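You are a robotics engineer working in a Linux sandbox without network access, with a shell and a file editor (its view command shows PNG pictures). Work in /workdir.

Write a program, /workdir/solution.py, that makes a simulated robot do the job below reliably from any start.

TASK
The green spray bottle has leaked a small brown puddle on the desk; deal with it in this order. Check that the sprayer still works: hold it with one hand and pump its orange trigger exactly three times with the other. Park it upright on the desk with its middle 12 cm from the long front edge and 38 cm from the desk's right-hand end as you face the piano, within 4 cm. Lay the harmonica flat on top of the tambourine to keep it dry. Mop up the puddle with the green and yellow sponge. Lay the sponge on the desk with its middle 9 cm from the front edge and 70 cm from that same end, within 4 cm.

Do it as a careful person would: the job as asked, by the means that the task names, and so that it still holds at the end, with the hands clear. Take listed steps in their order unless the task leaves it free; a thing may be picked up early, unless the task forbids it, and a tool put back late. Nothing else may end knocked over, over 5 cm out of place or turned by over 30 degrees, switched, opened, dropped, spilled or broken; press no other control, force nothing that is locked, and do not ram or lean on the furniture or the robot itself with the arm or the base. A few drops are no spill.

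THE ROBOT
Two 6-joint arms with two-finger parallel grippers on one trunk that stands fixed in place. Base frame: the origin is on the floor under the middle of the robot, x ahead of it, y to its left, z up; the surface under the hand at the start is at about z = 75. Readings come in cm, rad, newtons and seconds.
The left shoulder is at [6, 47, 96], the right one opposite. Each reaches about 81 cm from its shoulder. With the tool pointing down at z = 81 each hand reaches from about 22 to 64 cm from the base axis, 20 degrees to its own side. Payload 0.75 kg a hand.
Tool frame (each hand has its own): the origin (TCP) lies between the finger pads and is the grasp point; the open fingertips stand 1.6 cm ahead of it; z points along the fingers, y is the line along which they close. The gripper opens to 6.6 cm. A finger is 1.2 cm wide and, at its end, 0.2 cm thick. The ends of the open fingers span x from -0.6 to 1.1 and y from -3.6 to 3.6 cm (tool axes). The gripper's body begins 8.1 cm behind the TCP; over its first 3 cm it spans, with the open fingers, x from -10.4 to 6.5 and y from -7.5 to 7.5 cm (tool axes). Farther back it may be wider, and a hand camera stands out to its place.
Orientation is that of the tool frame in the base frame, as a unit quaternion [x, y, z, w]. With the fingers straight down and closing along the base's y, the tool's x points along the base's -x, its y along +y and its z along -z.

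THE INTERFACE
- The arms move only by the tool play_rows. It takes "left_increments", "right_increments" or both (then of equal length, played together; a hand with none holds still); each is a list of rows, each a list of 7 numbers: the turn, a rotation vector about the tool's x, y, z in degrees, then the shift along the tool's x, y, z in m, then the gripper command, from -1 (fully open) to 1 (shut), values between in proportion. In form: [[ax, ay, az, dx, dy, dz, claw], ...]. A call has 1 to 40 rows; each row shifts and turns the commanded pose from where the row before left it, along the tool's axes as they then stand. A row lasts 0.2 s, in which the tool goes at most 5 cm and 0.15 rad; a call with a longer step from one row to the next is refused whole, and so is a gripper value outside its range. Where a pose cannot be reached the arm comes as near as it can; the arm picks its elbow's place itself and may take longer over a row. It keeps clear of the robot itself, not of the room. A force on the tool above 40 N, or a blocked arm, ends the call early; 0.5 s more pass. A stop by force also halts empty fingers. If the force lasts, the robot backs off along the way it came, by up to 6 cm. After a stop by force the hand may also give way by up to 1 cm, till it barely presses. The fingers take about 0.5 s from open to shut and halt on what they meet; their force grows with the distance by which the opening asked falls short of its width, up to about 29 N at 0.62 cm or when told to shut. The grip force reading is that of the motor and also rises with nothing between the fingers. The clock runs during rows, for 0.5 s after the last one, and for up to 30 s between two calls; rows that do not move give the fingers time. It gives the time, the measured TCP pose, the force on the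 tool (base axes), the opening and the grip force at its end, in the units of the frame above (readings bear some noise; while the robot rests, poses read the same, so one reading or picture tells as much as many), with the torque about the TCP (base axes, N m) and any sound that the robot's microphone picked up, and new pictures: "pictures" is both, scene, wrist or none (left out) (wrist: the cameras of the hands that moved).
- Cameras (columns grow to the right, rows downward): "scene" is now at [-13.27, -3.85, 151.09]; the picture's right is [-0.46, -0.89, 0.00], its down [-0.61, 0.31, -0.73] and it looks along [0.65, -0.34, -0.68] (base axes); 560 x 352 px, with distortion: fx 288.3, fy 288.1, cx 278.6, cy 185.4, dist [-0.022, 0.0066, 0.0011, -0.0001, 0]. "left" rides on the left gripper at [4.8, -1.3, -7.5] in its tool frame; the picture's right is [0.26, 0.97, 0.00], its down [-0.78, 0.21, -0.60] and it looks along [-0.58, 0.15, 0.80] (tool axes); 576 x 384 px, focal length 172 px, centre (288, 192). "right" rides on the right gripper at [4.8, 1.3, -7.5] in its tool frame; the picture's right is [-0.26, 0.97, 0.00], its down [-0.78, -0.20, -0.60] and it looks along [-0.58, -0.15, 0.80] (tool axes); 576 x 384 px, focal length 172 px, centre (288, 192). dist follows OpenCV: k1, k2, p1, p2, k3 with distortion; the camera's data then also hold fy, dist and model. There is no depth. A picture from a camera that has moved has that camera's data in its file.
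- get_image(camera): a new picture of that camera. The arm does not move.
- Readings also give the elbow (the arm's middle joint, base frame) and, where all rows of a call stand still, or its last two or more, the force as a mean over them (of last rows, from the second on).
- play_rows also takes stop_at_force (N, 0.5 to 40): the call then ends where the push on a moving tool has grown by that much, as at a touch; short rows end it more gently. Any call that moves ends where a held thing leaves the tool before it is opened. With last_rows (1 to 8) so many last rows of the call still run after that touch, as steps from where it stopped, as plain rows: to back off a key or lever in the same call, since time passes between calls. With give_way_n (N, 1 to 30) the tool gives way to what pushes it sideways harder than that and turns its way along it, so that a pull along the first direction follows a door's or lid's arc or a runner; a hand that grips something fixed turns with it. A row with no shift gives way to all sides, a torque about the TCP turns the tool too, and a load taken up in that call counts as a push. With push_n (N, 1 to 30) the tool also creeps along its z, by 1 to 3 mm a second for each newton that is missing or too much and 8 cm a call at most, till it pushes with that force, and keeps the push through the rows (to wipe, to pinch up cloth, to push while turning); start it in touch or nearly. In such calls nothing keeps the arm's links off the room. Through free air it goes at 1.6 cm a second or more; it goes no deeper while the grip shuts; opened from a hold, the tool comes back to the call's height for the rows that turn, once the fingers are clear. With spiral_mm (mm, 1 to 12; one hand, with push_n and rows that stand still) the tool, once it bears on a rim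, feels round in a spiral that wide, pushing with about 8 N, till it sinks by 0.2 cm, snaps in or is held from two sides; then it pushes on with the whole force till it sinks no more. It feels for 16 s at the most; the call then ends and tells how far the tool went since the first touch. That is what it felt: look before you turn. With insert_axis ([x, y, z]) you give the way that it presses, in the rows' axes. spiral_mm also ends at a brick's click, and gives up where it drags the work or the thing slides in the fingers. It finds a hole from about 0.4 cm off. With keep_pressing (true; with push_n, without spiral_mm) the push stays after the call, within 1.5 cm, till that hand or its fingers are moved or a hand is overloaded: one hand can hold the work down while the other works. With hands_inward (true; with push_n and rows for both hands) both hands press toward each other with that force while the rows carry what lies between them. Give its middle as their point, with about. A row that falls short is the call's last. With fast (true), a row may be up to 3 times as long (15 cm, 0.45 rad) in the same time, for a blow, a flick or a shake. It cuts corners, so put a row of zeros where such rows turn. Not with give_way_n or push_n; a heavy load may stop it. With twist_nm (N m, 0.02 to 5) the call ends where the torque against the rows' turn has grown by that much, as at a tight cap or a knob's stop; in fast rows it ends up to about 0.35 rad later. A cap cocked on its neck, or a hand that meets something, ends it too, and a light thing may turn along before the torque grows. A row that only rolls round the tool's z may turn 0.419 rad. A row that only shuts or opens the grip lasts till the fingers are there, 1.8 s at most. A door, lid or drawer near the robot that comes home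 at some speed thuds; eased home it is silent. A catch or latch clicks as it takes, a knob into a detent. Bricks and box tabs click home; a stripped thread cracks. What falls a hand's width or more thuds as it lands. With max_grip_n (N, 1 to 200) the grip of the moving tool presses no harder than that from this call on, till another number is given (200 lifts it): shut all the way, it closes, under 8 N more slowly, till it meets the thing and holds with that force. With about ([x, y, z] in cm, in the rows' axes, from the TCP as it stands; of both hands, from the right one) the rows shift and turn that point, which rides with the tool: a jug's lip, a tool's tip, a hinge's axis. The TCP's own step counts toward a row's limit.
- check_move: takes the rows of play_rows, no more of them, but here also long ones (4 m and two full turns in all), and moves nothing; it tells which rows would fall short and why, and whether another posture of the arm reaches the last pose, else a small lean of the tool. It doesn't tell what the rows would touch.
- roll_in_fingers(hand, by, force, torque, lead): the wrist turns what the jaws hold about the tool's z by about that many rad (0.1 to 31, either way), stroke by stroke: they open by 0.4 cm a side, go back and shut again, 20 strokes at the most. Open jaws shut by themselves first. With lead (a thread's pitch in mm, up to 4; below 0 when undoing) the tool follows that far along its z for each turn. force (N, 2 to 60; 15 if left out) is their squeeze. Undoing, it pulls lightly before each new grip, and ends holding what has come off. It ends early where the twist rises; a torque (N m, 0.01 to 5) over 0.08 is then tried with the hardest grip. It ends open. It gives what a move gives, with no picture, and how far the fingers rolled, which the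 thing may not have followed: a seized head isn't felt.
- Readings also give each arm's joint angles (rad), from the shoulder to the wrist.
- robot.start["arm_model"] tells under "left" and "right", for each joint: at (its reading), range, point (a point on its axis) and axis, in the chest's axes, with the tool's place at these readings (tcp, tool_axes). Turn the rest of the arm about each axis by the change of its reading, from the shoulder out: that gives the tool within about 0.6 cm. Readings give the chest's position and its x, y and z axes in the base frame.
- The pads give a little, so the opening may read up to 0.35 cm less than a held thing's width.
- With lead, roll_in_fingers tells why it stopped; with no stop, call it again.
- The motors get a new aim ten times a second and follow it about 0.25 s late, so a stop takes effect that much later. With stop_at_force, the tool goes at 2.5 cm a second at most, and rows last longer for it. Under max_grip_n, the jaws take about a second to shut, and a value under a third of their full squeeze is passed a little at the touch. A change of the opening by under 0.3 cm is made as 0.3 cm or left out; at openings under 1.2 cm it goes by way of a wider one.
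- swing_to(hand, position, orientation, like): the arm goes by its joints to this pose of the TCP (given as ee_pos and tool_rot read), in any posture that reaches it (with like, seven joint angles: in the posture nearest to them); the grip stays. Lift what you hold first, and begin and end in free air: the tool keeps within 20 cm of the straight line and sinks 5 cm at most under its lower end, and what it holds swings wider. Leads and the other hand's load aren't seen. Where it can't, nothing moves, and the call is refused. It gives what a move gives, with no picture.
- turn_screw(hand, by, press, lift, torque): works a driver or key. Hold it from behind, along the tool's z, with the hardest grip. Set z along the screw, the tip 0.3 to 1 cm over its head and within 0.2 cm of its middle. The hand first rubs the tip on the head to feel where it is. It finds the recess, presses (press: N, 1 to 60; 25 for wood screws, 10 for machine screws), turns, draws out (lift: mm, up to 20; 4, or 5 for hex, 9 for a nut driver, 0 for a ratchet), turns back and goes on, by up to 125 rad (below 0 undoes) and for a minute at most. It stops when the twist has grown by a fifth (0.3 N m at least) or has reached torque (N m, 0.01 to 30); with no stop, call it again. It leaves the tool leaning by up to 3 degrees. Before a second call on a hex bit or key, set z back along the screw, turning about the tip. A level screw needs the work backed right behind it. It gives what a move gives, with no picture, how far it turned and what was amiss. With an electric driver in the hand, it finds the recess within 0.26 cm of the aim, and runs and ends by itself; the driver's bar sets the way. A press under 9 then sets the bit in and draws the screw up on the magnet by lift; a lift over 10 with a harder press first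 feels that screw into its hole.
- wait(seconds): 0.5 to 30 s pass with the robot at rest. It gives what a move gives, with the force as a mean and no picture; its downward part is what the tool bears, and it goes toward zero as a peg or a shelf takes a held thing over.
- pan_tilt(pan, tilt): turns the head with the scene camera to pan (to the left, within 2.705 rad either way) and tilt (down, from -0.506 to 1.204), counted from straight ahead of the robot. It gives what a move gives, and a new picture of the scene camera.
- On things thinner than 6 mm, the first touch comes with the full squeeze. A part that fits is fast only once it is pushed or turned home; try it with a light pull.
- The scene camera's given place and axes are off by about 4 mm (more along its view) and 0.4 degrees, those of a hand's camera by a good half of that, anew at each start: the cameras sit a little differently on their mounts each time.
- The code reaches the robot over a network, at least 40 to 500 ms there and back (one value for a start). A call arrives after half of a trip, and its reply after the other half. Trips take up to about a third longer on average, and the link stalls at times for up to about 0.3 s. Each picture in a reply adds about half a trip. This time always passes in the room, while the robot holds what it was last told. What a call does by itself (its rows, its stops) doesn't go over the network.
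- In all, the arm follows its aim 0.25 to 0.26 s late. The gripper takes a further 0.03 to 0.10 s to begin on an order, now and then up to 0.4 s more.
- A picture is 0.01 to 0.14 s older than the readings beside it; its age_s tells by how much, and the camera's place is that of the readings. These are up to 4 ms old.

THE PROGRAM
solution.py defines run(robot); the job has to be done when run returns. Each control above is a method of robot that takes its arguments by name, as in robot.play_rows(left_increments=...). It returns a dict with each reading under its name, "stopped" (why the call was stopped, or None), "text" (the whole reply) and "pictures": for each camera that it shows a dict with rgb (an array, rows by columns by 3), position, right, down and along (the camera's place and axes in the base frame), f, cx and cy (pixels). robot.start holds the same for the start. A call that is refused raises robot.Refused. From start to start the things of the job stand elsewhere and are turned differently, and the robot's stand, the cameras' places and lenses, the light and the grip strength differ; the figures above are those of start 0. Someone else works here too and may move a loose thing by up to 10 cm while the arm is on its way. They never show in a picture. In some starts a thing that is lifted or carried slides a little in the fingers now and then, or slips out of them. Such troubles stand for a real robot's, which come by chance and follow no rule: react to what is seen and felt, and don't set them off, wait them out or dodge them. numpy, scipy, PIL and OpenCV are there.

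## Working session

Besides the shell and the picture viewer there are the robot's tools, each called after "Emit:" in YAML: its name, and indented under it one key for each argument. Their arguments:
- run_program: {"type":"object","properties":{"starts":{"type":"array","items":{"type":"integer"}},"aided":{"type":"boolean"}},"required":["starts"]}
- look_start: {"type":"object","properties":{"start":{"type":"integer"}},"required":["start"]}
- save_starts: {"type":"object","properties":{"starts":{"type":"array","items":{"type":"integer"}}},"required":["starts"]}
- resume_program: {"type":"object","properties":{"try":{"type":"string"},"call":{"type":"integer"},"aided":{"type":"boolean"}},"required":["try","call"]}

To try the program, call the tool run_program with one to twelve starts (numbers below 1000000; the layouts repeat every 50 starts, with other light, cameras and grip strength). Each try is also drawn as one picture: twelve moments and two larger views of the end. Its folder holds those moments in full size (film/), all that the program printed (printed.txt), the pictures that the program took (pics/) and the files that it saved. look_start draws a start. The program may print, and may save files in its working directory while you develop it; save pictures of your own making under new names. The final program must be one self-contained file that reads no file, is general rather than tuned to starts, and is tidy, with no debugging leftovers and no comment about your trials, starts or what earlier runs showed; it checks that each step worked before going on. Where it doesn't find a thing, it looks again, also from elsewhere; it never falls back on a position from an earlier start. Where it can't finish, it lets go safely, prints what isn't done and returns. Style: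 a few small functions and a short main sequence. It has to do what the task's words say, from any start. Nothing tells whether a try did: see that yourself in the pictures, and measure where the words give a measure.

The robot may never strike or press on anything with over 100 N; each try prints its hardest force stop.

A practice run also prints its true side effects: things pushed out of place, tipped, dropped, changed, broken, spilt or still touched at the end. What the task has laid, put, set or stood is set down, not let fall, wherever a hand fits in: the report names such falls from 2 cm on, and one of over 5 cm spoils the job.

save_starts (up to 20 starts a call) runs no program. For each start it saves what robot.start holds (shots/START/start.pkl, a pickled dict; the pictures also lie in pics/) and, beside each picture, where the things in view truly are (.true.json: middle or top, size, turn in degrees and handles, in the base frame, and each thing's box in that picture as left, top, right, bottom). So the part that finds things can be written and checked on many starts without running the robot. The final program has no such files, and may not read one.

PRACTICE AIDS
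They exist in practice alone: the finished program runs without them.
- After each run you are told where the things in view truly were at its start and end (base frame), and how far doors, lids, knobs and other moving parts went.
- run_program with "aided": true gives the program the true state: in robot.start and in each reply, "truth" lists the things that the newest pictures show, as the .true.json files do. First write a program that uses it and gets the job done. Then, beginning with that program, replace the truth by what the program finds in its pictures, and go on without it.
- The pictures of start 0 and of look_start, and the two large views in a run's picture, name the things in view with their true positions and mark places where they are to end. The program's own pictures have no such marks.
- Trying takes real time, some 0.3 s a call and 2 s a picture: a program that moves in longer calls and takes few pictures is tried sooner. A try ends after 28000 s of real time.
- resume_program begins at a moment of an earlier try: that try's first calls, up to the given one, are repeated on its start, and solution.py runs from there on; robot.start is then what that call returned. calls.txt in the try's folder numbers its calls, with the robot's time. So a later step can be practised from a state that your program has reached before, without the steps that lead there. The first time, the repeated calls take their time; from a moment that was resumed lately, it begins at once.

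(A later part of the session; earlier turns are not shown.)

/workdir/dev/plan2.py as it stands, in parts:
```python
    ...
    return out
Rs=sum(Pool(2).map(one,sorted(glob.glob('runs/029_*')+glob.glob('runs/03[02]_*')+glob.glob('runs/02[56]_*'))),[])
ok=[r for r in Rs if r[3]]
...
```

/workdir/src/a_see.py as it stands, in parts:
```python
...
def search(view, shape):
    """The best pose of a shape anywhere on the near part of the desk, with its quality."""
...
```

Emit:
run_program:
  starts: [114,104,117,118,119,120,121,122,123,124,125,126]

```text
start 114: the program ran to its end; ended at 435 s after 221 calls; force stops 0; side effects: none; picture: runs/033_start114/film.png
truly, at the start (base frame, cm): plant mister middle [29.2, -19.1, 86.2], turned 157.0 degrees; desk front strip top [31.5, 50.0, 75.0], turned -90.0 degrees; harmonica middle [42.0, 0.0, 76.0], turned -90.0 degrees; tambourine middle [56.4, -8.9, 77.4], turned -177.0 degrees; sponge middle [31.7, 16.4, 76.6]; wireless headphones middle [56.0, 12.0, 78.7], turned -90.0 degrees; water jug middle [53.0, -37.0, 82.2], turned 110.0 degrees
truly, at the end (base frame, cm): plant mister middle [30.9, -28.4, 86.2], turned 73.0 degrees; plant mister trigger middle [30.0, -31.3, 93.0], turned to -0.0 degrees (shut 0.0, open 20.0); desk front strip top [31.5, 50.0, 75.0], turned -90.0 degrees; harmonica middle [56.7, -9.1, 80.9], turned 19.0 degrees; tambourine middle [56.4, -8.9, 77.4], turned -177.0 degrees; sponge middle [27.7, 4.3, 76.6]; water jug middle [53.0, -37.0, 82.2], turned 110.0 degrees; water bottle middle [47.2, -60.8, 85.6], turned -90.0 degrees; mug middle [56.0, 47.0, 79.7], turned -60.0 degrees; blue memory stick middle [60.5, 29.0, 75.4], turned -90.0 degrees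; wireless headphones middle [56.0, 12.0, 78.7], turned -90.0 degrees; yellow memory stick middle [60.5, 25.0, 75.4], turned -90.0 degrees
truly, parts that move: plant mister trigger turns from 0 (shut) to 20 (open) degrees: -0 at the start, -0 to 20 on the way, -0 at the end; b six piano key turns from 0 (shut) to 2 (open) degrees: -0 at the start, -0 to -0 on the way, -0 at the end; c seven piano key turns from 0 (shut) to 2 (open) degrees: -0 at the start, -0 to -0 on the way, -0 at the end; a six piano key turns from 0 (shut) to 2 (open) degrees: -0 at the start, -0 to -0 on the way, -0 at the end; g six piano key turns from 0 (shut) to 2 (open) degrees: -0 at the start, -0 to -0 on the way, -0 at the end; a sharp six piano key turns from 0 (shut) to 2 (open) degrees: -0 at the start, -0 to -0 on the way, -0 at the end
[158 347s] STOPPED stopped in row 2 (left hand): the held thing left the tool; the commanded pose is now the measured one
All done.

start 104: the program ran to its end; ended at 366 s after 189 calls; force stops 0; side effects: none; picture: runs/033_start104/film.png
truly, at the start (base frame, cm): plant mister middle [31.1, -8.4, 86.2], turned 18.0 degrees; plant mister trigger middle [28.2, -9.3, 93.0], turned to -0.0 degrees (shut 0.0, open 20.0); desk front strip top [31.5, 55.0, 75.0], turned -90.0 degrees; harmonica middle [42.0, 5.0, 76.0], turned -90.0 degrees; tambourine middle [55.5, -9.1, 77.4], turned -90.0 degrees; sponge middle [30.8, 31.0, 76.6]; wireless headphones middle [56.0, 17.0, 78.7], turned -90.0 degrees; water jug middle [53.0, -32.0, 82.2], turned 110.0 degrees; yellow memory stick middle [60.5, 30.0, 75.4], turned -90.0 degrees; blue memory stick middle [60.5, 34.0, 75.4], turned -90.0 degrees; lid middle [47.2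, -55.8, 96.0], turned -90.0 degrees
truly, at the end (base frame, cm): plant mister middle [29.9, -24.1, 86.2], turned 60.0 degrees; plant mister trigger middle [28.4, -26.8, 93.0], turned to -0.0 degrees (shut 0.0, open 20.0); desk front strip top [31.5, 55.0, 75.0], turned -90.0 degrees; harmonica middle [54.1, -10.1, 80.9], turned -150.0 degrees; tambourine middle [55.5, -9.1, 77.4], turned -90.0 degrees; sponge middle [27.5, 8.9, 76.6]; water bottle middle [47.2, -55.8, 85.6], turned -90.0 degrees; water jug middle [53.0, -32.0, 82.2], turned 110.0 degrees; wireless headphones middle [56.0, 17.0, 78.7], turned -90.0 degrees; mug middle [56.0, 52.0, 79.7], turned -60.0 degrees; blue memory stick middle [60.5, 34.0, 75.4], turned -90.0 degrees; yellow memory stick middle [60.5, 30.0, 75.4], turned -90.0 degrees
truly, parts that move: plant mister trigger turns from 0 (shut) to 20 (open) degrees: -0 at the start, -0 to 20 on the way, -0 at the end; c seven piano key turns from 0 (shut) to 2 (open) degrees: -0 at the start, -0 to -0 on the way, -0 at the end; b six piano key turns from 0 (shut) to 2 (open) degrees: -0 at the start, -0 to -0 on the way, -0 at the end; a six piano key turns from 0 (shut) to 2 (open) degrees: -0 at the start, -0 to -0 on the way, -0 at the end; g six piano key turns from 0 (shut) to 2 (open) degrees: -0 at the start, -0 to -0 on the way, -0 at the end
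All done.

start 117: the program ran to its end; ended at 445 s after 198 calls; force stops 0; side effects: none; picture: runs/033_start117/film.png
truly, at the start (base frame, cm): plant mister middle [40.1, -9.4, 86.2], turned 87.0 degrees; plant mister trigger middle [39.9, -12.5, 93.0], turned to -0.0 degrees (shut 0.0, open 20.0); desk front strip top [31.5, 55.0, 75.0], turned -90.0 degrees; harmonica middle [42.0, 5.0, 76.0], turned -90.0 degrees; tambourine middle [55.5, -9.0, 77.4], turned -90.0 degrees; sponge middle [29.9, 28.1, 76.6]; wireless headphones middle [56.0, 17.0, 78.7], turned -90.0 degrees; yellow memory stick middle [60.5, 30.0, 75.4], turned -90.0 degrees; blue memory stick middle [60.5, 34.0, 75.4], turned -90.0 degrees; water jug middle [53.0, -32.0, 82.2], turned 110.0 degrees
truly, at the end (base frame, cm): plant mister middle [30.3, -22.9, 86.2], turned 76.0 degrees; plant mister trigger middle [29.5, -25.9, 93.0], turned to -0.0 degrees (shut 0.0, open 20.0); desk front strip top [31.5, 55.0, 75.0], turned -90.0 degrees; harmonica middle [53.9, -9.1, 80.9], turned 165.0 degrees; tambourine middle [55.5, -9.0, 77.4], turned -90.0 degrees; sponge middle [27.8, 10.3, 76.6]; water bottle middle [47.2, -55.8, 85.6], turned -90.0 degrees; water jug middle [53.0, -32.0, 82.2], turned 110.0 degrees; mug middle [56.0, 52.0, 79.7], turned -60.0 degrees; wireless headphones middle [56.0, 17.0, 78.7], turned -90.0 degrees; blue memory stick middle [60.5, 34.0, 75.4], turned -90.0 degrees; yellow memory stick middle [60.5, 30.0, 75.4], turned -90.0 degrees
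truly, parts that move: plant mister trigger turns from 0 (shut) to 20 (open) degrees: -0 at the start, -0 to 20 on the way, -0 at the end; c seven piano key turns from 0 (shut) to 2 (open) degrees: -0 at the start, -0 to -0 on the way, -0 at the end; b six piano key turns from 0 (shut) to 2 (open) degrees: -0 at the start, -0 to -0 on the way, -0 at the end; a six piano key turns from 0 (shut) to 2 (open) degrees: -0 at the start, -0 to -0 on the way, -0 at the end; g six piano key turns from 0 (shut) to 2 (open) degrees: -0 at the start, -0 to -0 on the way, -0 at the end; a sharp six piano key turns from 0 (shut) to 2 (open) degrees: -0 at the start, -0 to -0 on the way, -0 at the end; f six piano key turns from 0 (shut) to 2 (open) degrees: -0 at the start, -0 to -0 on the way, -0 at the end; e six piano key turns from 0 (shut) to 2 (open) degrees: -0 at the start, -0 to -0 on the way, -0 at the end
All done.

start 118: the program ran to its end; ended at 460 s after 253 calls; force stops 0; side effects: none; picture: runs/033_start118/film.png
truly, at the start (base frame, cm): plant mister middle [25.8, -23.4, 86.2], turned -163.0 degrees; plant mister trigger middle [28.8, -22.5, 93.0], turned to -0.0 degrees (shut 0.0, open 20.0); desk front strip top [31.5, 45.0, 75.0], turned -90.0 degrees; harmonica middle [42.6, 3.4, 76.0], turned 88.0 degrees; tambourine middle [53.2, -16.9, 77.4], turned 3.0 degrees; sponge middle [31.4, 9.2, 76.6]; water jug middle [53.0, -42.0, 82.2], turned 110.0 degrees; wireless headphones middle [56.0, 7.0, 78.7], turned -90.0 degrees; lid middle [47.2, -65.8, 96.0], turned -90.0 degrees; water bottle middle [47.2, -65.8, 85.6], turned -90.0 degrees; yellow memory stick middle [60.5, 20.0, 75.4], turned -90.0 degrees; blue memory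 stick middle [60.5, 24.0, 75.4], turned -90.0 degrees; b six piano key middle [76.8, 8.6, 83.8], turned to -0.0 degrees (shut 0.0, open 2.0); pencil middle [70.5, -13.5, 75.4], turned -97.0 degrees; a six piano key middle [76.9, 11.1, 83.8], turned to -0.0 degrees (shut 0.0, open 2.0); c seven piano key middle [77.6, 6.4, 83.7], turned to -0.0 degrees (shut 0.0, open 2.0)
truly, at the end (base frame, cm): plant mister middle [30.8, -33.7, 86.2], turned 75.0 degrees; plant mister trigger middle [30.0, -36.7, 93.0], turned to -0.0 degrees (shut 0.0, open 20.0); desk front strip top [31.5, 45.0, 75.0], turned -90.0 degrees; harmonica middle [52.9, -17.6, 80.9], turned 44.0 degrees; tambourine middle [53.2, -16.9, 77.4], turned 3.0 degrees; sponge middle [28.3, -1.2, 76.6]; lid middle [47.2, -65.8, 96.0], turned -90.0 degrees; water jug middle [53.0, -42.0, 82.2], turned 110.0 degrees; mug middle [56.0, 42.0, 79.7], turned -60.0 degrees; water bottle middle [47.2, -65.8, 85.6], turned -90.0 degrees; blue memory stick middle [60.5, 24.0, 75.4], turned -90.0 degrees; yellow memory stick middle [60.5, 20.0, 75.4], turned -90.0 degrees
truly, parts that move: plant mister trigger turns from 0 (shut) to 20 (open) degrees: -0 at the start, -0 to 20 on the way, -0 at the end; b six piano key turns from 0 (shut) to 2 (open) degrees: -0 at the start, -0 to -0 on the way, -0 at the end; a six piano key turns from 0 (shut) to 2 (open) degrees: -0 at the start, -0 to -0 on the way, -0 at the end; c seven piano key turns from 0 (shut) to 2 (open) degrees: -0 at the start, -0 to -0 on the way, -0 at the end; g six piano key turns from 0 (shut) to 2 (open) degrees: -0 at the start, -0 to -0 on the way, -0 at the end; f six piano key turns from 0 (shut) to 2 (open) degrees: -0 at the start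, -0 to -0 on the way, -0 at the end; a sharp six piano key turns from 0 (shut) to 2 (open) degrees: -0 at the start, -0 to -0 on the way, -0 at the end; e six piano key turns from 0 (shut) to 2 (open) degrees: -0 at the start, -0 to -0 on the way, -0 at the end
[126 269s] STOPPED stopped in row 2 (left hand): the held thing left the tool; the commanded pose is now the measured one
[169] Trying to mop up the puddle: the sponge is not in the hand.
All done.

start 119: the program ran to its end; ended at 356 s after 194 calls; force stops 0; side effects: none; picture: runs/033_start119/film.png
truly, at the start (base frame, cm): plant mister middle [32.6, -16.1, 86.2], turned 99.0 degrees; plant mister trigger middle [33.1, -19.2, 93.0], turned to -0.0 degrees (shut 0.0, open 20.0); desk front strip top [31.5, 50.0, 75.0], turned -90.0 degrees; harmonica middle [42.0, 0.0, 76.0], turned -90.0 degrees; tambourine middle [55.5, -14.1, 77.4], turned -90.0 degrees; sponge middle [31.6, 13.3, 76.6]; wireless headphones middle [56.0, 12.0, 78.7], turned -90.0 degrees; yellow memory stick middle [60.5, 25.0, 75.4], turned -90.0 degrees; blue memory stick middle [60.5, 29.0, 75.4], turned -90.0 degrees; water jug middle [53.0, -37.0, 82.2], turned 110.0 degrees
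truly, at the end (base frame, cm): plant mister middle [30.6, -27.9, 86.2], turned 75.0 degrees; plant mister trigger middle [29.8, -30.9, 93.0], turned to -0.0 degrees (shut 0.0, open 20.0); desk front strip top [31.5, 50.0, 75.0], turned -90.0 degrees; harmonica middle [54.5, -14.6, 80.9], turned -167.0 degrees; tambourine middle [55.5, -14.1, 77.4], turned -90.0 degrees; sponge middle [28.4, 4.1, 76.6]; water jug middle [53.0, -37.0, 82.2], turned 110.0 degrees; water bottle middle [47.2, -60.8, 85.6], turned -90.0 degrees; mug middle [56.0, 47.0, 79.7], turned -60.0 degrees; blue memory stick middle [60.5, 29.0, 75.4], turned -90.0 degrees; wireless headphones middle [56.0, 12.0, 78.7], turned -90.0 degrees; yellow memory stick middle [60.5, 25.0, 75.4], turned -90.0 degrees
truly, parts that move: plant mister trigger turns from 0 (shut) to 20 (open) degrees: -0 at the start, -0 to 20 on the way, -0 at the end; c seven piano key turns from 0 (shut) to 2 (open) degrees: -0 at the start, -0 to -0 on the way, -0 at the end; b six piano key turns from 0 (shut) to 2 (open) degrees: -0 at the start, -0 to -0 on the way, -0 at the end; a six piano key turns from 0 (shut) to 2 (open) degrees: -0 at the start, -0 to -0 on the way, -0 at the end; a sharp six piano key turns from 0 (shut) to 2 (open) degrees: -0 at the start, -0 to -0 on the way, -0 at the end
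All done.

start 120: the program ran to its end; ended at 382 s after 202 calls; force stops 0; side effects: none; picture: runs/033_start120/film.png
truly, at the start (base frame, cm): plant mister middle [45.0, -13.6, 86.2], turned 89.0 degrees; plant mister trigger middle [44.9, -16.7, 93.0], turned to -0.0 degrees (shut 0.0, open 20.0); desk front strip top [36.5, 50.0, 75.0], turned -90.0 degrees; harmonica middle [47.0, 0.0, 76.0], turned -90.0 degrees; tambourine middle [60.5, -14.0, 77.4], turned -90.0 degrees; sponge middle [44.3, 19.0, 76.6]; water jug middle [58.0, -37.0, 82.2], turned 110.0 degrees; wireless headphones middle [61.0, 12.0, 78.7], turned -90.0 degrees; lid middle [52.2, -60.8, 96.0], turned -90.0 degrees; water bottle middle [52.2, -60.8, 85.6], turned -90.0 degrees; yellow memory stick middle [65.5, 25.0, 75.4], turned -90.0 degrees
truly, at the end (base frame, cm): plant mister middle [33.7, -28.2, 86.2], turned 75.0 degrees; plant mister trigger middle [32.9, -31.2, 93.0], turned to -0.0 degrees (shut 0.0, open 20.0); desk front strip top [36.5, 50.0, 75.0], turned -90.0 degrees; harmonica middle [58.8, -14.5, 80.9], turned -163.0 degrees; tambourine middle [60.5, -14.0, 77.4], turned -90.0 degrees; sponge middle [31.4, 5.6, 76.6]; water jug middle [58.0, -37.0, 82.2], turned 110.0 degrees; water bottle middle [52.2, -60.8, 85.6], turned -90.0 degrees; mug middle [61.0, 47.0, 79.7], turned -60.0 degrees
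truly, parts that move: plant mister trigger turns from 0 (shut) to 20 (open) degrees: -0 at the start, -0 to 20 on the way, -0 at the end; c seven piano key turns from 0 (shut) to 2 (open) degrees: -0 at the start, -0 to -0 on the way, -0 at the end; b six piano key turns from 0 (shut) to 2 (open) degrees: -0 at the start, -0 to -0 on the way, -0 at the end; a six piano key turns from 0 (shut) to 2 (open) degrees: -0 at the start, -0 to -0 on the way, -0 at the end; g six piano key turns from 0 (shut) to 2 (open) degrees: -0 at the start, -0 to -0 on the way, -0 at the end; a sharp six piano key turns from 0 (shut) to 2 (open) degrees: -0 at the start, -0 to -0 on the way, -0 at the end; f six piano key turns from 0 (shut) to 2 (open) degrees: -0 at the start, -0 to -0 on the way, -0 at the end
All done.

start 121: the program ran to its end; ended at 587 s after 280 calls; force stops 1, the hardest at 40 N; side effects: none; picture: runs/033_start121/film.png
truly, at the start (base frame, cm): plant mister middle [41.8, -17.5, 86.2], turned 132.0 degrees; plant mister trigger middle [43.8, -19.8, 93.0], turned to -0.0 degrees (shut 0.0, open 20.0); desk front strip top [36.5, 50.0, 75.0], turned -90.0 degrees; harmonica middle [47.0, 0.0, 76.0], turned -90.0 degrees; tambourine middle [60.5, -14.0, 77.4], turned -90.0 degrees; sponge middle [28.3, 6.9, 76.6]; wireless headphones middle [61.0, 12.0, 78.7], turned -90.0 degrees; water jug middle [58.0, -37.0, 82.2], turned 110.0 degrees; lid middle [52.2, -60.8, 96.0], turned -90.0 degrees; yellow memory stick middle [65.5, 25.0, 75.4], turned -90.0 degrees; blue memory stick middle [65.5, 29.0, 75.4], turned -90.0 degrees
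truly, at the end (base frame, cm): plant mister middle [33.4, -28.9, 86.2], turned 74.0 degrees; plant mister trigger middle [32.5, -31.9, 93.0], turned to -0.0 degrees (shut 0.0, open 20.0); desk front strip top [36.5, 50.0, 75.0], turned -90.0 degrees; harmonica middle [59.1, -14.3, 80.9], turned -135.0 degrees; tambourine middle [60.5, -14.1, 77.4], turned -90.0 degrees; sponge middle [31.5, 4.2, 76.6]; water jug middle [58.0, -37.0, 82.2], turned 110.0 degrees; water bottle middle [52.2, -60.8, 85.6], turned -90.0 degrees; mug middle [61.0, 47.0, 79.7], turned -60.0 degrees
truly, parts that move: plant mister trigger turns from 0 (shut) to 20 (open) degrees: -0 at the start, -0 to 20 on the way, -0 at the end; c seven piano key turns from 0 (shut) to 2 (open) degrees: -0 at the start, -0 to -0 on the way, -0 at the end; b six piano key turns from 0 (shut) to 2 (open) degrees: -0 at the start, -0 to -0 on the way, -0 at the end; a six piano key turns from 0 (shut) to 2 (open) degrees: -0 at the start, -0 to -0 on the way, -0 at the end; g six piano key turns from 0 (shut) to 2 (open) degrees: -0 at the start, -0 to -0 on the way, -0 at the end; a sharp six piano key turns from 0 (shut) to 2 (open) degrees: -0 at the start, -0 to -0 on the way, -0 at the end; f six piano key turns from 0 (shut) to 2 (open) degrees: -0 at the start, -0 to -0 on the way, -0 at the end; e six piano key turns from 0 (shut) to 2 (open) degrees: -0 at the start, -0 to -0 on the way, -0 at the end
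[96 221s] STOPPED stopped in row 6 (right hand): the force on the tool passed its limit at 40 N (the readings are from after the stop); the commanded pose is now the me
[96] Trying to lay the harmonica on the tambourine: the right arm was held back.
[135 291s] STOPPED stopped in row 7 (right hand): the held thing left the tool; the commanded pose is now the measured one
[135] Trying to lay the harmonica on the tambourine: the harmonica is not in the hand.
[157 347s] STOPPED stopped in row 7 (right hand): the held thing left the tool; the commanded pose is now the measured one
[157] Trying to lay the harmonica on the tambourine: the harmonica is not in the hand.
All done.

start 122: the program ran to its end; ended at 354 s after 199 calls; force stops 0; side effects: none; picture: runs/033_start122/film.png
truly, at the start (base frame, cm): plant mister middle [44.2, -16.9, 86.2], turned 94.0 degrees; plant mister trigger middle [44.4, -19.9, 93.0], turned to -0.0 degrees (shut 0.0, open 20.0); desk front strip top [36.5, 50.0, 75.0], turned -90.0 degrees; harmonica middle [47.0, 0.0, 76.0], turned -90.0 degrees; tambourine middle [60.5, -14.1, 77.4], turned -90.0 degrees; sponge middle [43.4, 19.5, 76.6]; water jug middle [58.0, -37.0, 82.2], turned 110.0 degrees; wireless headphones middle [61.0, 12.0, 78.7], turned -90.0 degrees; lid middle [52.2, -60.8, 96.0], turned -90.0 degrees
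truly, at the end (base frame, cm): plant mister middle [33.7, -28.5, 86.2], turned 74.0 degrees; plant mister trigger middle [32.8, -31.4, 93.0], turned to -0.0 degrees (shut 0.0, open 20.0); desk front strip top [36.5, 50.0, 75.0], turned -90.0 degrees; harmonica middle [59.5, -14.7, 80.9], turned -160.0 degrees; tambourine middle [60.5, -14.1, 77.4], turned -90.0 degrees; sponge middle [31.2, 2.9, 76.6]; water jug middle [58.0, -37.0, 82.2], turned 110.0 degrees; water bottle middle [52.2, -60.8, 85.6], turned -90.0 degrees; mug middle [61.0, 47.0, 79.7], turned -60.0 degrees
truly, parts that move: plant mister trigger turns from 0 (shut) to 20 (open) degrees: -0 at the start, -0 to 20 on the way, -0 at the end; c seven piano key turns from 0 (shut) to 2 (open) degrees: -0 at the start, -0 to -0 on the way, -0 at the end; b six piano key turns from 0 (shut) to 2 (open) degrees: -0 at the start, -0 to -0 on the way, -0 at the end; a six piano key turns from 0 (shut) to 2 (open) degrees: -0 at the start, -0 to -0 on the way, -0 at the end; g six piano key turns from 0 (shut) to 2 (open) degrees: -0 at the start, -0 to -0 on the way, -0 at the end; a sharp six piano key turns from 0 (shut) to 2 (open) degrees: -0 at the start, -0 to -0 on the way, -0 at the end; f six piano key turns from 0 (shut) to 2 (open) degrees: -0 at the start, -0 to -0 on the way, -0 at the end; e six piano key turns from 0 (shut) to 2 (open) degrees: -0 at the start, -0 to -0 on the way, -0 at the end
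All done.

start 123: the program ran to its end; ended at 420 s after 204 calls; force stops 0; side effects: none; picture: runs/033_start123/film.png
truly, at the start (base frame, cm): plant mister middle [24.0, -15.1, 86.2], turned -161.0 degrees; plant mister trigger middle [26.9, -14.1, 93.0], turned to -0.0 degrees (shut 0.0, open 20.0); desk front strip top [31.5, 50.0, 75.0], turned -90.0 degrees; harmonica middle [42.0, 0.0, 76.0], turned -90.0 degrees; tambourine middle [55.5, -14.1, 77.4], turned -90.0 degrees; sponge middle [29.2, 16.9, 76.6]; wireless headphones middle [56.0, 12.0, 78.7], turned -90.0 degrees; yellow memory stick middle [60.5, 25.0, 75.4], turned -90.0 degrees; water jug middle [53.0, -37.0, 82.2], turned 110.0 degrees; blue memory stick middle [60.5, 29.0, 75.4], turned -90.0 degrees
truly, at the end (base frame, cm): plant mister middle [30.9, -28.1, 86.2], turned 76.0 degrees; plant mister trigger middle [30.2, -31.1, 93.0], turned to -0.0 degrees (shut 0.0, open 20.0); desk front strip top [31.5, 50.0, 75.0], turned -90.0 degrees; harmonica middle [54.2, -14.4, 80.9], turned -163.0 degrees; tambourine middle [55.5, -14.1, 77.4], turned -90.0 degrees; sponge middle [28.1, 4.9, 76.6]; water jug middle [53.0, -37.0, 82.2], turned 110.0 degrees; water bottle middle [47.2, -60.8, 85.6], turned -90.0 degrees; mug middle [56.0, 47.0, 79.7], turned -60.0 degrees; wireless headphones middle [56.0, 12.0, 78.7], turned -90.0 degrees; blue memory stick middle [60.5, 29.0, 75.4], turned -90.0 degrees; yellow memory stick middle [60.5, 25.0, 75.4], turned -90.0 degrees
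truly, parts that move: plant mister trigger turns from 0 (shut) to 20 (open) degrees: -0 at the start, -0 to 20 on the way, -0 at the end; c seven piano key turns from 0 (shut) to 2 (open) degrees: -0 at the start, -0 to -0 on the way, -0 at the end; b six piano key turns from 0 (shut) to 2 (open) degrees: -0 at the start, -0 to -0 on the way, -0 at the end; a six piano key turns from 0 (shut) to 2 (open) degrees: -0 at the start, -0 to -0 on the way, -0 at the end; a sharp six piano key turns from 0 (shut) to 2 (open) degrees: -0 at the start, -0 to -0 on the way, -0 at the end
[131 297s] STOPPED stopped in row 2 (left hand): the held thing left the tool; the commanded pose is now the measured one
All done.

start 124: the program ran to its end; ended at 387 s after 210 calls; force stops 0; side effects: sponge was let fall 2 cm into its place; picture: runs/033_start124/film.png
truly, at the start (base frame, cm): plant mister middle [22.5, -9.7, 86.2], turned 3.0 degrees; plant mister trigger middle [19.5, -9.9, 93.0], turned to -0.0 degrees (shut 0.0, open 20.0); desk front strip top [31.5, 50.0, 75.0], turned -90.0 degrees; harmonica middle [43.7, 7.3, 76.0], turned 85.0 degrees; tambourine middle [57.3, -13.9, 77.4], turned -91.0 degrees; sponge middle [30.9, 15.9, 76.6]; wireless headphones middle [56.0, 12.0, 78.7], turned -90.0 degrees; yellow memory stick middle [60.5, 25.0, 75.4], turned -90.0 degrees; water jug middle [53.0, -37.0, 82.2], turned 110.0 degrees; blue memory stick middle [60.5, 29.0, 75.4], turned -90.0 degrees; b six piano key middle [76.8, 13.6, 83.7], turned to -0.0 degrees (shut 0.0, open 2.0); a six piano key middle [76.9, 16.1, 83.8], turned to -0.0 degrees (shut 0.0, open 2.0); c seven piano key middle [77.6, 11.4, 83.8], turned to -0.0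 degrees (shut 0.0, open 2.0); g six piano key middle [77.0, 18.6, 83.8], turned to -0.0 degrees (shut 0.0, open 2.0); f six piano key middle [77.1, 21.1, 83.8], turned to -0.0 degrees (shut 0.0, open 2.0); e six piano key middle [77.4, 23.0, 83.8], turned to -0.0 degrees (shut 0.0, open 2.0)
truly, at the end (base frame, cm): plant mister middle [30.2, -28.7, 86.2], turned 60.0 degrees; plant mister trigger middle [28.6, -31.4, 93.0], turned to -0.0 degrees (shut 0.0, open 20.0); desk front strip top [31.5, 50.0, 75.0], turned -90.0 degrees; harmonica middle [55.1, -13.9, 80.9], turned -16.0 degrees; tambourine middle [57.3, -13.9, 77.4], turned -91.0 degrees; sponge middle [25.7, 4.9, 76.6]; water jug middle [53.0, -37.0, 82.2], turned 110.0 degrees; water bottle middle [47.2, -60.8, 85.6], turned -90.0 degrees; mug middle [56.0, 47.0, 79.7], turned -60.0 degrees; blue memory stick middle [60.5, 29.0, 75.4], turned -90.0 degrees; wireless headphones middle [56.6, 12.4, 78.7], turned -87.0 degrees; yellow memory stick middle [60.5, 25.0, 75.4], turned -90.0 degrees
truly, parts that move: plant mister trigger turns from 0 (shut) to 20 (open) degrees: -0 at the start, -0 to 20 on the way, -0 at the end; b six piano key turns from 0 (shut) to 2 (open) degrees: -0 at the start, -0 to -0 on the way, -0 at the end; a six piano key turns from 0 (shut) to 2 (open) degrees: -0 at the start, -0 to -0 on the way, -0 at the end; c seven piano key turns from 0 (shut) to 2 (open) degrees: -0 at the start, -0 to -0 on the way, -0 at the end; g six piano key turns from 0 (shut) to 2 (open) degrees: -0 at the start, -0 to -0 on the way, -0 at the end; f six piano key turns from 0 (shut) to 2 (open) degrees: -0 at the start, -0 to -0 on the way, -0 at the end; e six piano key turns from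 0 (shut) to 2 (open) degrees: -0 at the start, -0 to -0 on the way, -0 at the end; a sharp six piano key turns from 0 (shut) to 2 (open) degrees: -0 at the start, -0 to -0 on the way, -0 at the end
[202] Trying to lay the sponge down: the sponge is not in the hand.
All done.

start 125: the program ran to its end; ended at 427 s after 236 calls; force stops 0; side effects: none; picture: runs/033_start125/film.png
truly, at the start (base frame, cm): plant mister middle [29.1, -6.8, 86.2], turned 82.0 degrees; plant mister trigger middle [28.7, -9.9, 93.0], turned to -0.0 degrees (shut 0.0, open 20.0); desk front strip top [36.5, 50.0, 75.0], turned -90.0 degrees; harmonica middle [44.8, -12.0, 76.0], turned 67.0 degrees; tambourine middle [60.5, -14.1, 77.4], turned -90.0 degrees; sponge middle [33.1, 16.0, 76.6]; wireless headphones middle [61.0, 12.0, 78.7], turned -90.0 degrees; water jug middle [58.0, -37.0, 82.2], turned 110.0 degrees; yellow memory stick middle [65.5, 25.0, 75.4], turned -90.0 degrees; lid middle [52.2, -60.8, 96.0], turned -90.0 degrees; blue memory stick middle [65.5, 29.0, 75.4], turned -90.0 degrees
truly, at the end (base frame, cm): plant mister middle [34.2, -27.6, 86.2], turned 75.0 degrees; plant mister trigger middle [33.4, -30.5, 93.0], turned to -0.0 degrees (shut 0.0, open 20.0); desk front strip top [36.5, 50.0, 75.0], turned -90.0 degrees; harmonica middle [59.4, -14.2, 80.9], turned 175.0 degrees; tambourine middle [60.5, -14.1, 77.4], turned -90.0 degrees; sponge middle [31.5, 3.6, 76.6]; water jug middle [58.0, -37.0, 82.2], turned 110.0 degrees; water bottle middle [52.2, -60.8, 85.6], turned -90.0 degrees; mug middle [61.0, 47.0, 79.7], turned -60.0 degrees
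truly, parts that move: plant mister trigger turns from 0 (shut) to 20 (open) degrees: -0 at the start, -0 to 20 on the way, -0 at the end; c seven piano key turns from 0 (shut) to 2 (open) degrees: -0 at the start, -0 to -0 on the way, -0 at the end; b six piano key turns from 0 (shut) to 2 (open) degrees: -0 at the start, -0 to -0 on the way, -0 at the end; a six piano key turns from 0 (shut) to 2 (open) degrees: -0 at the start, -0 to -0 on the way, -0 at the end; a sharp six piano key turns from 0 (shut) to 2 (open) degrees: -0 at the start, -0 to -0 on the way, -0 at the end
All done.

start 126: the program ran to its end; ended at 396 s after 197 calls; force stops 0; side effects: none; picture: runs/033_start126/film.png
truly, at the start (base frame, cm): plant mister middle [24.0, -14.2, 86.2], turned -67.0 degrees; plant mister trigger middle [22.8, -11.4, 93.0], turned to -0.0 degrees (shut 0.0, open 20.0); desk front strip top [31.5, 50.0, 75.0], turned -90.0 degrees; harmonica middle [43.6, 5.0, 76.0], turned -93.0 degrees; tambourine middle [55.5, -14.0, 77.4], turned -90.0 degrees; sponge middle [36.7, 20.5, 76.6]; wireless headphones middle [56.0, 12.0, 78.7], turned -90.0 degrees; yellow memory stick middle [60.5, 25.0, 75.4], turned -90.0 degrees; blue memory stick middle [60.5, 29.0, 75.4], turned -90.0 degrees
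truly, at the end (base frame, cm): plant mister middle [29.9, -28.7, 86.2], turned 59.0 degrees; plant mister trigger middle [28.4, -31.3, 93.0], turned to -0.0 degrees (shut 0.0, open 20.0); desk front strip top [31.5, 50.0, 75.0], turned -90.0 degrees; harmonica middle [53.7, -15.2, 80.9], turned -177.0 degrees; tambourine middle [55.5, -14.0, 77.4], turned -90.0 degrees; sponge middle [28.5, 4.6, 76.6]; water jug middle [53.0, -37.0, 82.2], turned 110.0 degrees; water bottle middle [47.2, -60.8, 85.6], turned -90.0 degrees; mug middle [56.0, 47.0, 79.7], turned -60.0 degrees; wireless headphones middle [56.0, 12.0, 78.7], turned -90.0 degrees; blue memory stick middle [60.5, 29.0, 75.4], turned -90.0 degrees; yellow memory stick middle [60.5, 25.0, 75.4], turned -90.0 degrees
truly, parts that move: plant mister trigger turns from 0 (shut) to 20 (open) degrees: -0 at the start, -0 to 20 on the way, -0 at the end; b six piano key turns from 0 (shut) to 2 (open) degrees: -0 at the start, -0 to -0 on the way, -0 at the end; c seven piano key turns from 0 (shut) to 2 (open) degrees: -0 at the start, -0 to -0 on the way, -0 at the end; a six piano key turns from 0 (shut) to 2 (open) degrees: -0 at the start, -0 to -0 on the way, -0 at the end; g six piano key turns from 0 (shut) to 2 (open) degrees: -0 at the start, -0 to -0 on the way, -0 at the end; f six piano key turns from 0 (shut) to 2 (open) degrees: -0 at the start, -0 to -0 on the way, -0 at the end; a sharp six piano key turns from 0 (shut) to 2 (open) degrees: -0 at the start, -0 to -0 on the way, -0 at the end; d six piano key turns from 0 (shut) to 2 (open) degrees: -0 at the start, -0 to -0 on the way, -0 at the end
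[114 269s] STOPPED stopped in row 2 (left hand): the held thing left the tool; the commanded pose is now the measured one
All done.
```

```bash
cd /workdir; f(){ echo == $1; grep -v "lens\|reg \|stains" runs/033_start$1/notes.txt | awk -F'[][ ]' -v a=$2 -v b=$3 '$2>=a && $2<=b' | cut -c1-165 | uniq -w 22; }; f 124 176 210; f 118 160 175; f 121 84 100;  f 121 130 139
```

```text
== 124
[176 327s]   approach l [35.67  0.96 77.12] miss [-0.2  -0.19  0.38] lag [-0.2 -0.6 -0.2] F [ 13. -23.   0.] w 0.97 19.20
[178 329s]   approach l [34.32  1.73 77.27] miss [-0.27 -0.38  0.23] lag [ 0.7  0.4 -0.4] F [  9. -10.  -0.] w 0.97 18.60
[179 330s]   approach l [32.9   0.86 77.29] miss [-0.26 -0.09  0.21] lag [ 1.   0.5 -0.4] F [ 6. -1. -1.] w 0.97 19.30
[182 333s]   approach l [31.92 -0.96 77.51] miss [ 0.13  0.31 -0.01] lag [-0.2 -0.4  0.3] F [  4. -12.   4.] w 0.94 18.90
[183 334s]   approach l [32.81 -1.69 77.65] miss [-0.17 -0.37 -0.15] lag [-0.1 -0.1  0.4] F [-13.  20.   4.] w 0.94 19.20
[184 335s]   approach l [34.01 -2.75 77.66] miss [ 0.04  0.1  -0.16] lag [-0.1 -0.2  0.4] F [-13.  23.   2.] w 0.94 18.40
[185 336s]   approach l [35.39 -2.12 77.68] miss [ 0.08  0.06 -0.18] lag [-0.2 -0.2  0.5] F [-14.  22.   3.] w 0.94 18.70
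[186 337s]   approach l [36.78 -1.09 77.31] miss [0.27 0.44 0.04] lag [-0.5 -0.7  0.4] F [  5. -15.   4.] w 0.97 18.70
[188 339s]   approach l [36.27  1.68 76.99] miss [-0.09 -0.21  0.36] lag [-0.3 -0.5 -0.4] F [ 11. -21.  -0.] w 0.90 17.50
[190 341s]   approach l [34.13  2.76 77.18] miss [-0.08 -0.41  0.17] lag [ 0.6  0.2 -0.5] F [ 14. -17.  -2.] w 0.70 12.70
[191 342s]   approach l [32.18  1.65 77.21] miss [-0.25 -0.18  0.14] lag [ 0.8  0.4 -0.5] F [ 9. -9. -1.] w 0.74 13.20
[194 346s]   approach l [30.93 -0.97 77.5 ] miss [ 0.12  0.32 -0.15] lag [-0.3 -0.5  0.8] F [-8. 12.  7.] w 0.27 24.00
[195 347s]   approach l [32.04 -2.45 77.4 ] miss [-0.11 -0.32 -0.05] lag [-0.2 -0.2  0.7] F [-14.  23.   7.] w 0.27 24.60
[196 348s]   approach l [33.9  -3.67 77.4 ] miss [ 0.15  0.02 -0.05] lag [-0.3 -0.2  0.7] F [-13.  19.   8.] w 0.27 24.20
[197 349s]   approach l [36.02 -3.09 77.46] miss [ 0.16  0.32 -0.11] lag [-0.5 -0.5  0.8] F [-18.  23.   6.] w 0.27 23.50
[199 352s]   approach l [36.34 -3.08 81.61] miss [-0.31 -0.02 -0.01] lag [-0.1  0.5 -2.3] F [-1.  2. -8.] w 0.16 24.00
[200 356s]   approach l [33.96 19.27 81.63] miss [ 0.09  0.08 -0.03] lag [-0.1 -0.1 -0.7] F [ 11. -12.  -4.] w 0.16 23.70
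[201 357s] fit 201 spray bottle [ 30.31 -28.65  75.  ] [-116.    0.    0.] q 0.61
[201 357s] plan left slack 2.60 grip [ 3.12 -1.62  2.6 ] z [-0.  0. -1.] camhigh -0.00 goal [27.75  3.25 75.  ] [105.   0.   0.]
[201 357s]   approach l [33.97 19.34 81.65] miss [-0.04  0.03 -0.05] lag [-0.1 -0.  -0.7] F [10. -7. -5.] w 0.16 23.50
[202 363s] TROUBLE the sponge is not in the hand
[203 364s]   relax l [28.55  7.06 82.74] -> None lag [-0.1  0.2 -0.6] F [-3.  7. -4.] w 0.12 24.10
[204 367s]   jaws l [28.55  7.06 82.73] -> None lag [-0.1  0.2 -0.6] F [ 2. -3.  2.] w 6.55 0.00
[205 369s]   nudge l [28.5   7.17 87.9 ] -> True lag [-0.2  0.3 -1.4] F [ 0.  3. -9.] w 6.55 0.10
[206 371s]   nudge l [28.6   7.04 93.86] -> True lag [-0.1  0.2 -1.5] F [-0.  2. -8.] w 6.55 0.00
[208 377s] fit 208 spray bottle [ 30.32 -28.65  75.  ] [-116.    0.    0.] q 0.60
[208 377s] fit 208 sponge [25.8   3.87 75.  ] [103.   0.   0.] q 0.79
[209 382s] fit 209 spray bottle [ 30.31 -28.65  75.  ] [-115.    0.    0.] q 0.61
[210 387s] fit 210 spray bottle [ 30.31 -28.65  75.  ] [-115.    0.    0.] q 0.61
[210 387s] fit 210 tambourine [ 56.72 -14.89  75.  ] [1. 0. 0.] q 0.91
== 118
[165 311s]   approach l [33.14 -0.2  77.06] miss [ 0.1  -0.13  0.29] lag [ 0.2 -0.6  0.8] F [  7. -15.   6.] w 0.16 32.90
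[169 315s]   approach l [30.85  0.24 77.63] miss [ 0.27  0.31 -0.28] lag [ 0.3  0.4 -0.5] F [-2.  6. -0.] w 0.07 33.10
[169 315s] TROUBLE the sponge is not in the hand
[170 316s]   relax l [30.92  0.32 77.6 ] -> None lag [ 0.1  0.1 -0.7] F [ 10. -18.  -2.] w 0.07 33.20
[171 318s]   jaws l [30.82  0.53 77.33] -> None lag [-0.   0.3 -1. ] F [  8. -15.  -4.] w 6.58 0.00
[172 320s]   nudge l [30.64  0.88 82.49] -> True lag [-0.2  0.6 -1.8] F [-0. -0. -9.] w 6.58 0.10
[173 322s]   nudge l [30.71  0.69 88.4 ] -> True lag [-0.1  0.4 -1.9] F [ 0. -0. -9.] w 6.58 0.10
== 121
[84 205s] fit 84 harmonica [46.53 -0.14 75.  ] [-91.   0.   0.] q 0.85
[86 208s]   approach r [46.56 -2.23 80.  ] miss [-0.07  0.1   0.4 ] lag [-0.2 -0.1 -0.4] F [-23. -19.   1.] w 4.83 0.00
[87 208s] fit 87 harmonica [46.54 -0.04 75.  ] [-91.   0.   0.] q 0.85
[87 208s]   approach r [46.56 -2.23 80.  ] miss [-0.06  0.19  0.4 ] lag [-0.2 -0.1 -0.4] F [-23. -19.   1.] w 4.83 0.00
[92 213s]   lower r [46.52 -1.96 77.02] -> -0.08 lag [ 0.3 -0.   0.6] F [3. 2. 5.] w 4.83 0.00
[93 216s]   jaws r [46.51 -1.99 76.78] -> None lag [ 0.3 -0.1  0.4] F [-7. -7.  5.] w 2.74 27.00
[95 220s]   approach r [46.54 -1.79 86.27] miss [ 0.   -0.18 -0.17] lag [-0.3 -0.4 -2.9] F [ -3.  -2. -10.] w 2.73 27.60
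[96 221s] STOPPED stopped in row 6 (right hand): the force on the tool passed its limit at 40 N (the readings are from after the stop); the commanded pose is now the
[96 221s] TROUBLE the right arm was held back
[98 224s]   approach r [46.72 -3.45 86.11] miss [ 0.06  0.1  -0.01] lag [-0.6 -0.  -2.5] F [26. 23. -3.] w 2.73 27.40
[100 226s]   approach r [46.44 -1.91 86.37] miss [ 0.06 -0.13 -0.27] lag [-0.1 -0.   0.1] F [-13. -13.   2.] w 2.73 27.10
== 121
[133 285s]   lower r [46.86 -1.9  77.19] -> 0.09 lag [-0.1 -0.4 -0.7] F [-21. -19.   7.] w 4.79 0.10
[134 288s]   jaws r [46.92 -1.86 77.16] -> None lag [-0.  -0.4 -0.7] F [-8. -8.  6.] w 2.73 27.50
[135 291s] STOPPED stopped in row 7 (right hand): the held thing left the tool; the commanded pose is now the measured one
[135 291s]   approach r [46.44 -2.08 83.02] miss [0.47 0.21 3.08] lag [0. 0. 0.] F [3. 2. 2.] w 0.00 22.10
[135 291s] TROUBLE the harmonica is not in the hand
[136 292s]   relax r [46.35 -2.13 83.03] -> None lag [-0.1 -0.1 -0.7] F [-12.  -8.  -3.] w 0.00 22.00
[137 294s]   jaws r [46.31 -2.18 83.09] -> None lag [-0.1 -0.1 -0.6] F [ 1.  0. -2.] w 4.80 0.10
[138 297s]   nudge r [46.08 -2.34 87.46] -> True lag [-0.4 -0.3 -2.3] F [-2. -2. -9.] w 4.80 0.10
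[139 299s]   nudge r [46.23 -2.29 93.57] -> True lag [-0.2 -0.2 -2.2] F [-3. -0. -9.] w 4.80 0.20
```

```bash
cd /workdir; python - <<'E'
import glob,re,numpy as np
rows=[]
for d in sorted(glob.glob('runs/029_*')+glob.glob('runs/03[023]_*')):
    L=open(d+'/notes.txt').read().split('\n')
    for i,l in enumerate(L):
        if 'jaws l' in l and any('sponge' in x for x in L[max(0,i-8):i]) and float(l.split(' w ')[1].split()[0])<4:
            ws=[]
            for x in L[i:]:
                if ' w ' in x and ' l [' in x:
                    w=float(x.split(' w ')[1].split()[0])
                    if w>4: break
                    ws.append(w)
            g=[x for x in L[:i] if 'plan left' in x][-1]; z=np.array(re.search(r' z \[(.*?)\]',g).group(1).split(),float)
            rows.append((ws[-1],ws[0],ws[2] if len(ws)>2 else 0,round(np.degrees(np.arccos(-z[2]))),d[5:],l.split()[-1]))
for r in sorted(rows): print('%s lean %d %.2f>%.2f>%.2f F%s'%(r[4],r[3],r[1],r[2],r[0],r[5]),end='; ')
E
sed -i 's#runs/03\[02\]_#runs/03[023]_#' dev/plan2.py; python dev/plan2.py | head -1; python dev/plan2.py "58 - np.linalg" "57 - np.linalg"
```

```text
033_start118 lean 0 0.85>0.85>0.07 F30.00; 033_start124 lean 0 1.09>1.01>0.12 F22.20; 032_start107 lean 14 0.55>0.33>0.28 F20.80; 032_start116 lean 14 0.91>0.91>0.31 F32.90; 032_start110 lean 14 0.78>0.56>0.40 F25.30; 029_start75 lean 0 1.03>0.99>0.42 F27.50; 030_start109 lean 14 0.81>0.81>0.43 F27.20; 032_start106 lean 14 0.74>0.67>0.52 F30.70; 032_start105 lean 14 0.80>0.66>0.53 F31.90; 029_start53 lean 14 0.59>0.59>0.59 F26.10; 033_start119 lean 14 0.65>0.65>0.59 F25.40; 033_start120 lean 14 0.62>0.60>0.60 F25.20; 033_start125 lean 0 0.71>0.63>0.60 F30.20; 032_start104 lean 0 0.81>0.76>0.70 F33.00; 030_start77 lean 14 0.81>0.78>0.75 F31.80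; 033_start126 lean 14 0.85>0.82>0.76 F29.80; 033_start121 lean 14 0.96>0.96>0.77 F27.40; 029_start23 lean 14 0.87>0.84>0.78 F26.60; 029_start28 lean 14 0.84>0.81>0.81 F23.20; 029_start66 lean 30 0.85>0.84>0.83 F29.90; 033_start118 lean 30 0.90>0.87>0.87 F26.90; 032_start111 lean 14 0.92>0.92>0.88 F32.90; 033_start117 lean 0 0.93>0.93>0.89 F32.70; 033_start123 lean 0 0.93>0.90>0.90 F31.20; 029_start59 lean 0 0.95>0.95>0.90 F31.20; 030_start71 lean 14 1.09>1.09>0.90 F22.50; 030_start115 lean 14 0.94>0.91>0.91 F33.10; 029_start78 lean 0 0.99>0.97>0.92 F33.40; 030_start103 lean 14 0.94>0.94>0.94 F33.40; 032_start108 lean 14 0.95>0.94>0.94 F32.90; 033_start104 lean 14 0.96>0.96>0.95 F31.10; 032_start101 lean 14 0.97>0.97>0.95 F31.50; 033_start122 lean 0 1.02>1.02>0.96 F31.70; 033_start114 lean 0 1.05>0.99>0.99 F30.70; 029_start62 lean 0 1.05>1.01>1.01 F32.00; 030_start12 lean 0 1.08>1.01>1.03 F29.60; 030_start62 lean 0 1.07>1.05>1.05 F29.10; 029_start51 lean 14 1.08>1.05>1.08 F25.70; 032_start102 lean 0 1.12>1.10>1.10 F25.10; 030_start65 lean 0 1.24>1.19>1.19 F21.80; 032_start113 lean 14 1.27>1.27>1.27 F18.00; 80 plans, 61 direct; slack<0.5: 9 mean slack 1.49 lean 22.2
80 plans, 61 direct; slack<0.5: 9 mean slack 1.36 lean 23.7
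jug ['025_start22 5.3', '033_start104 5.4', '032_start104 5.4', '032_start104 5.4', '030_start65 5.8', '026_start25 5.8', '033_start118 5.8', '033_start122 5.8', '032_start110 6.0']
headphones ['025_start18 3.6', '026_start24 3.9', '033_start126 4.1', '033_start118 4.1', '033_start124 4.3', '032_start111 4.4', '026_start26 4.5', '032_start111 4.8', '026_start29 5.4']
```

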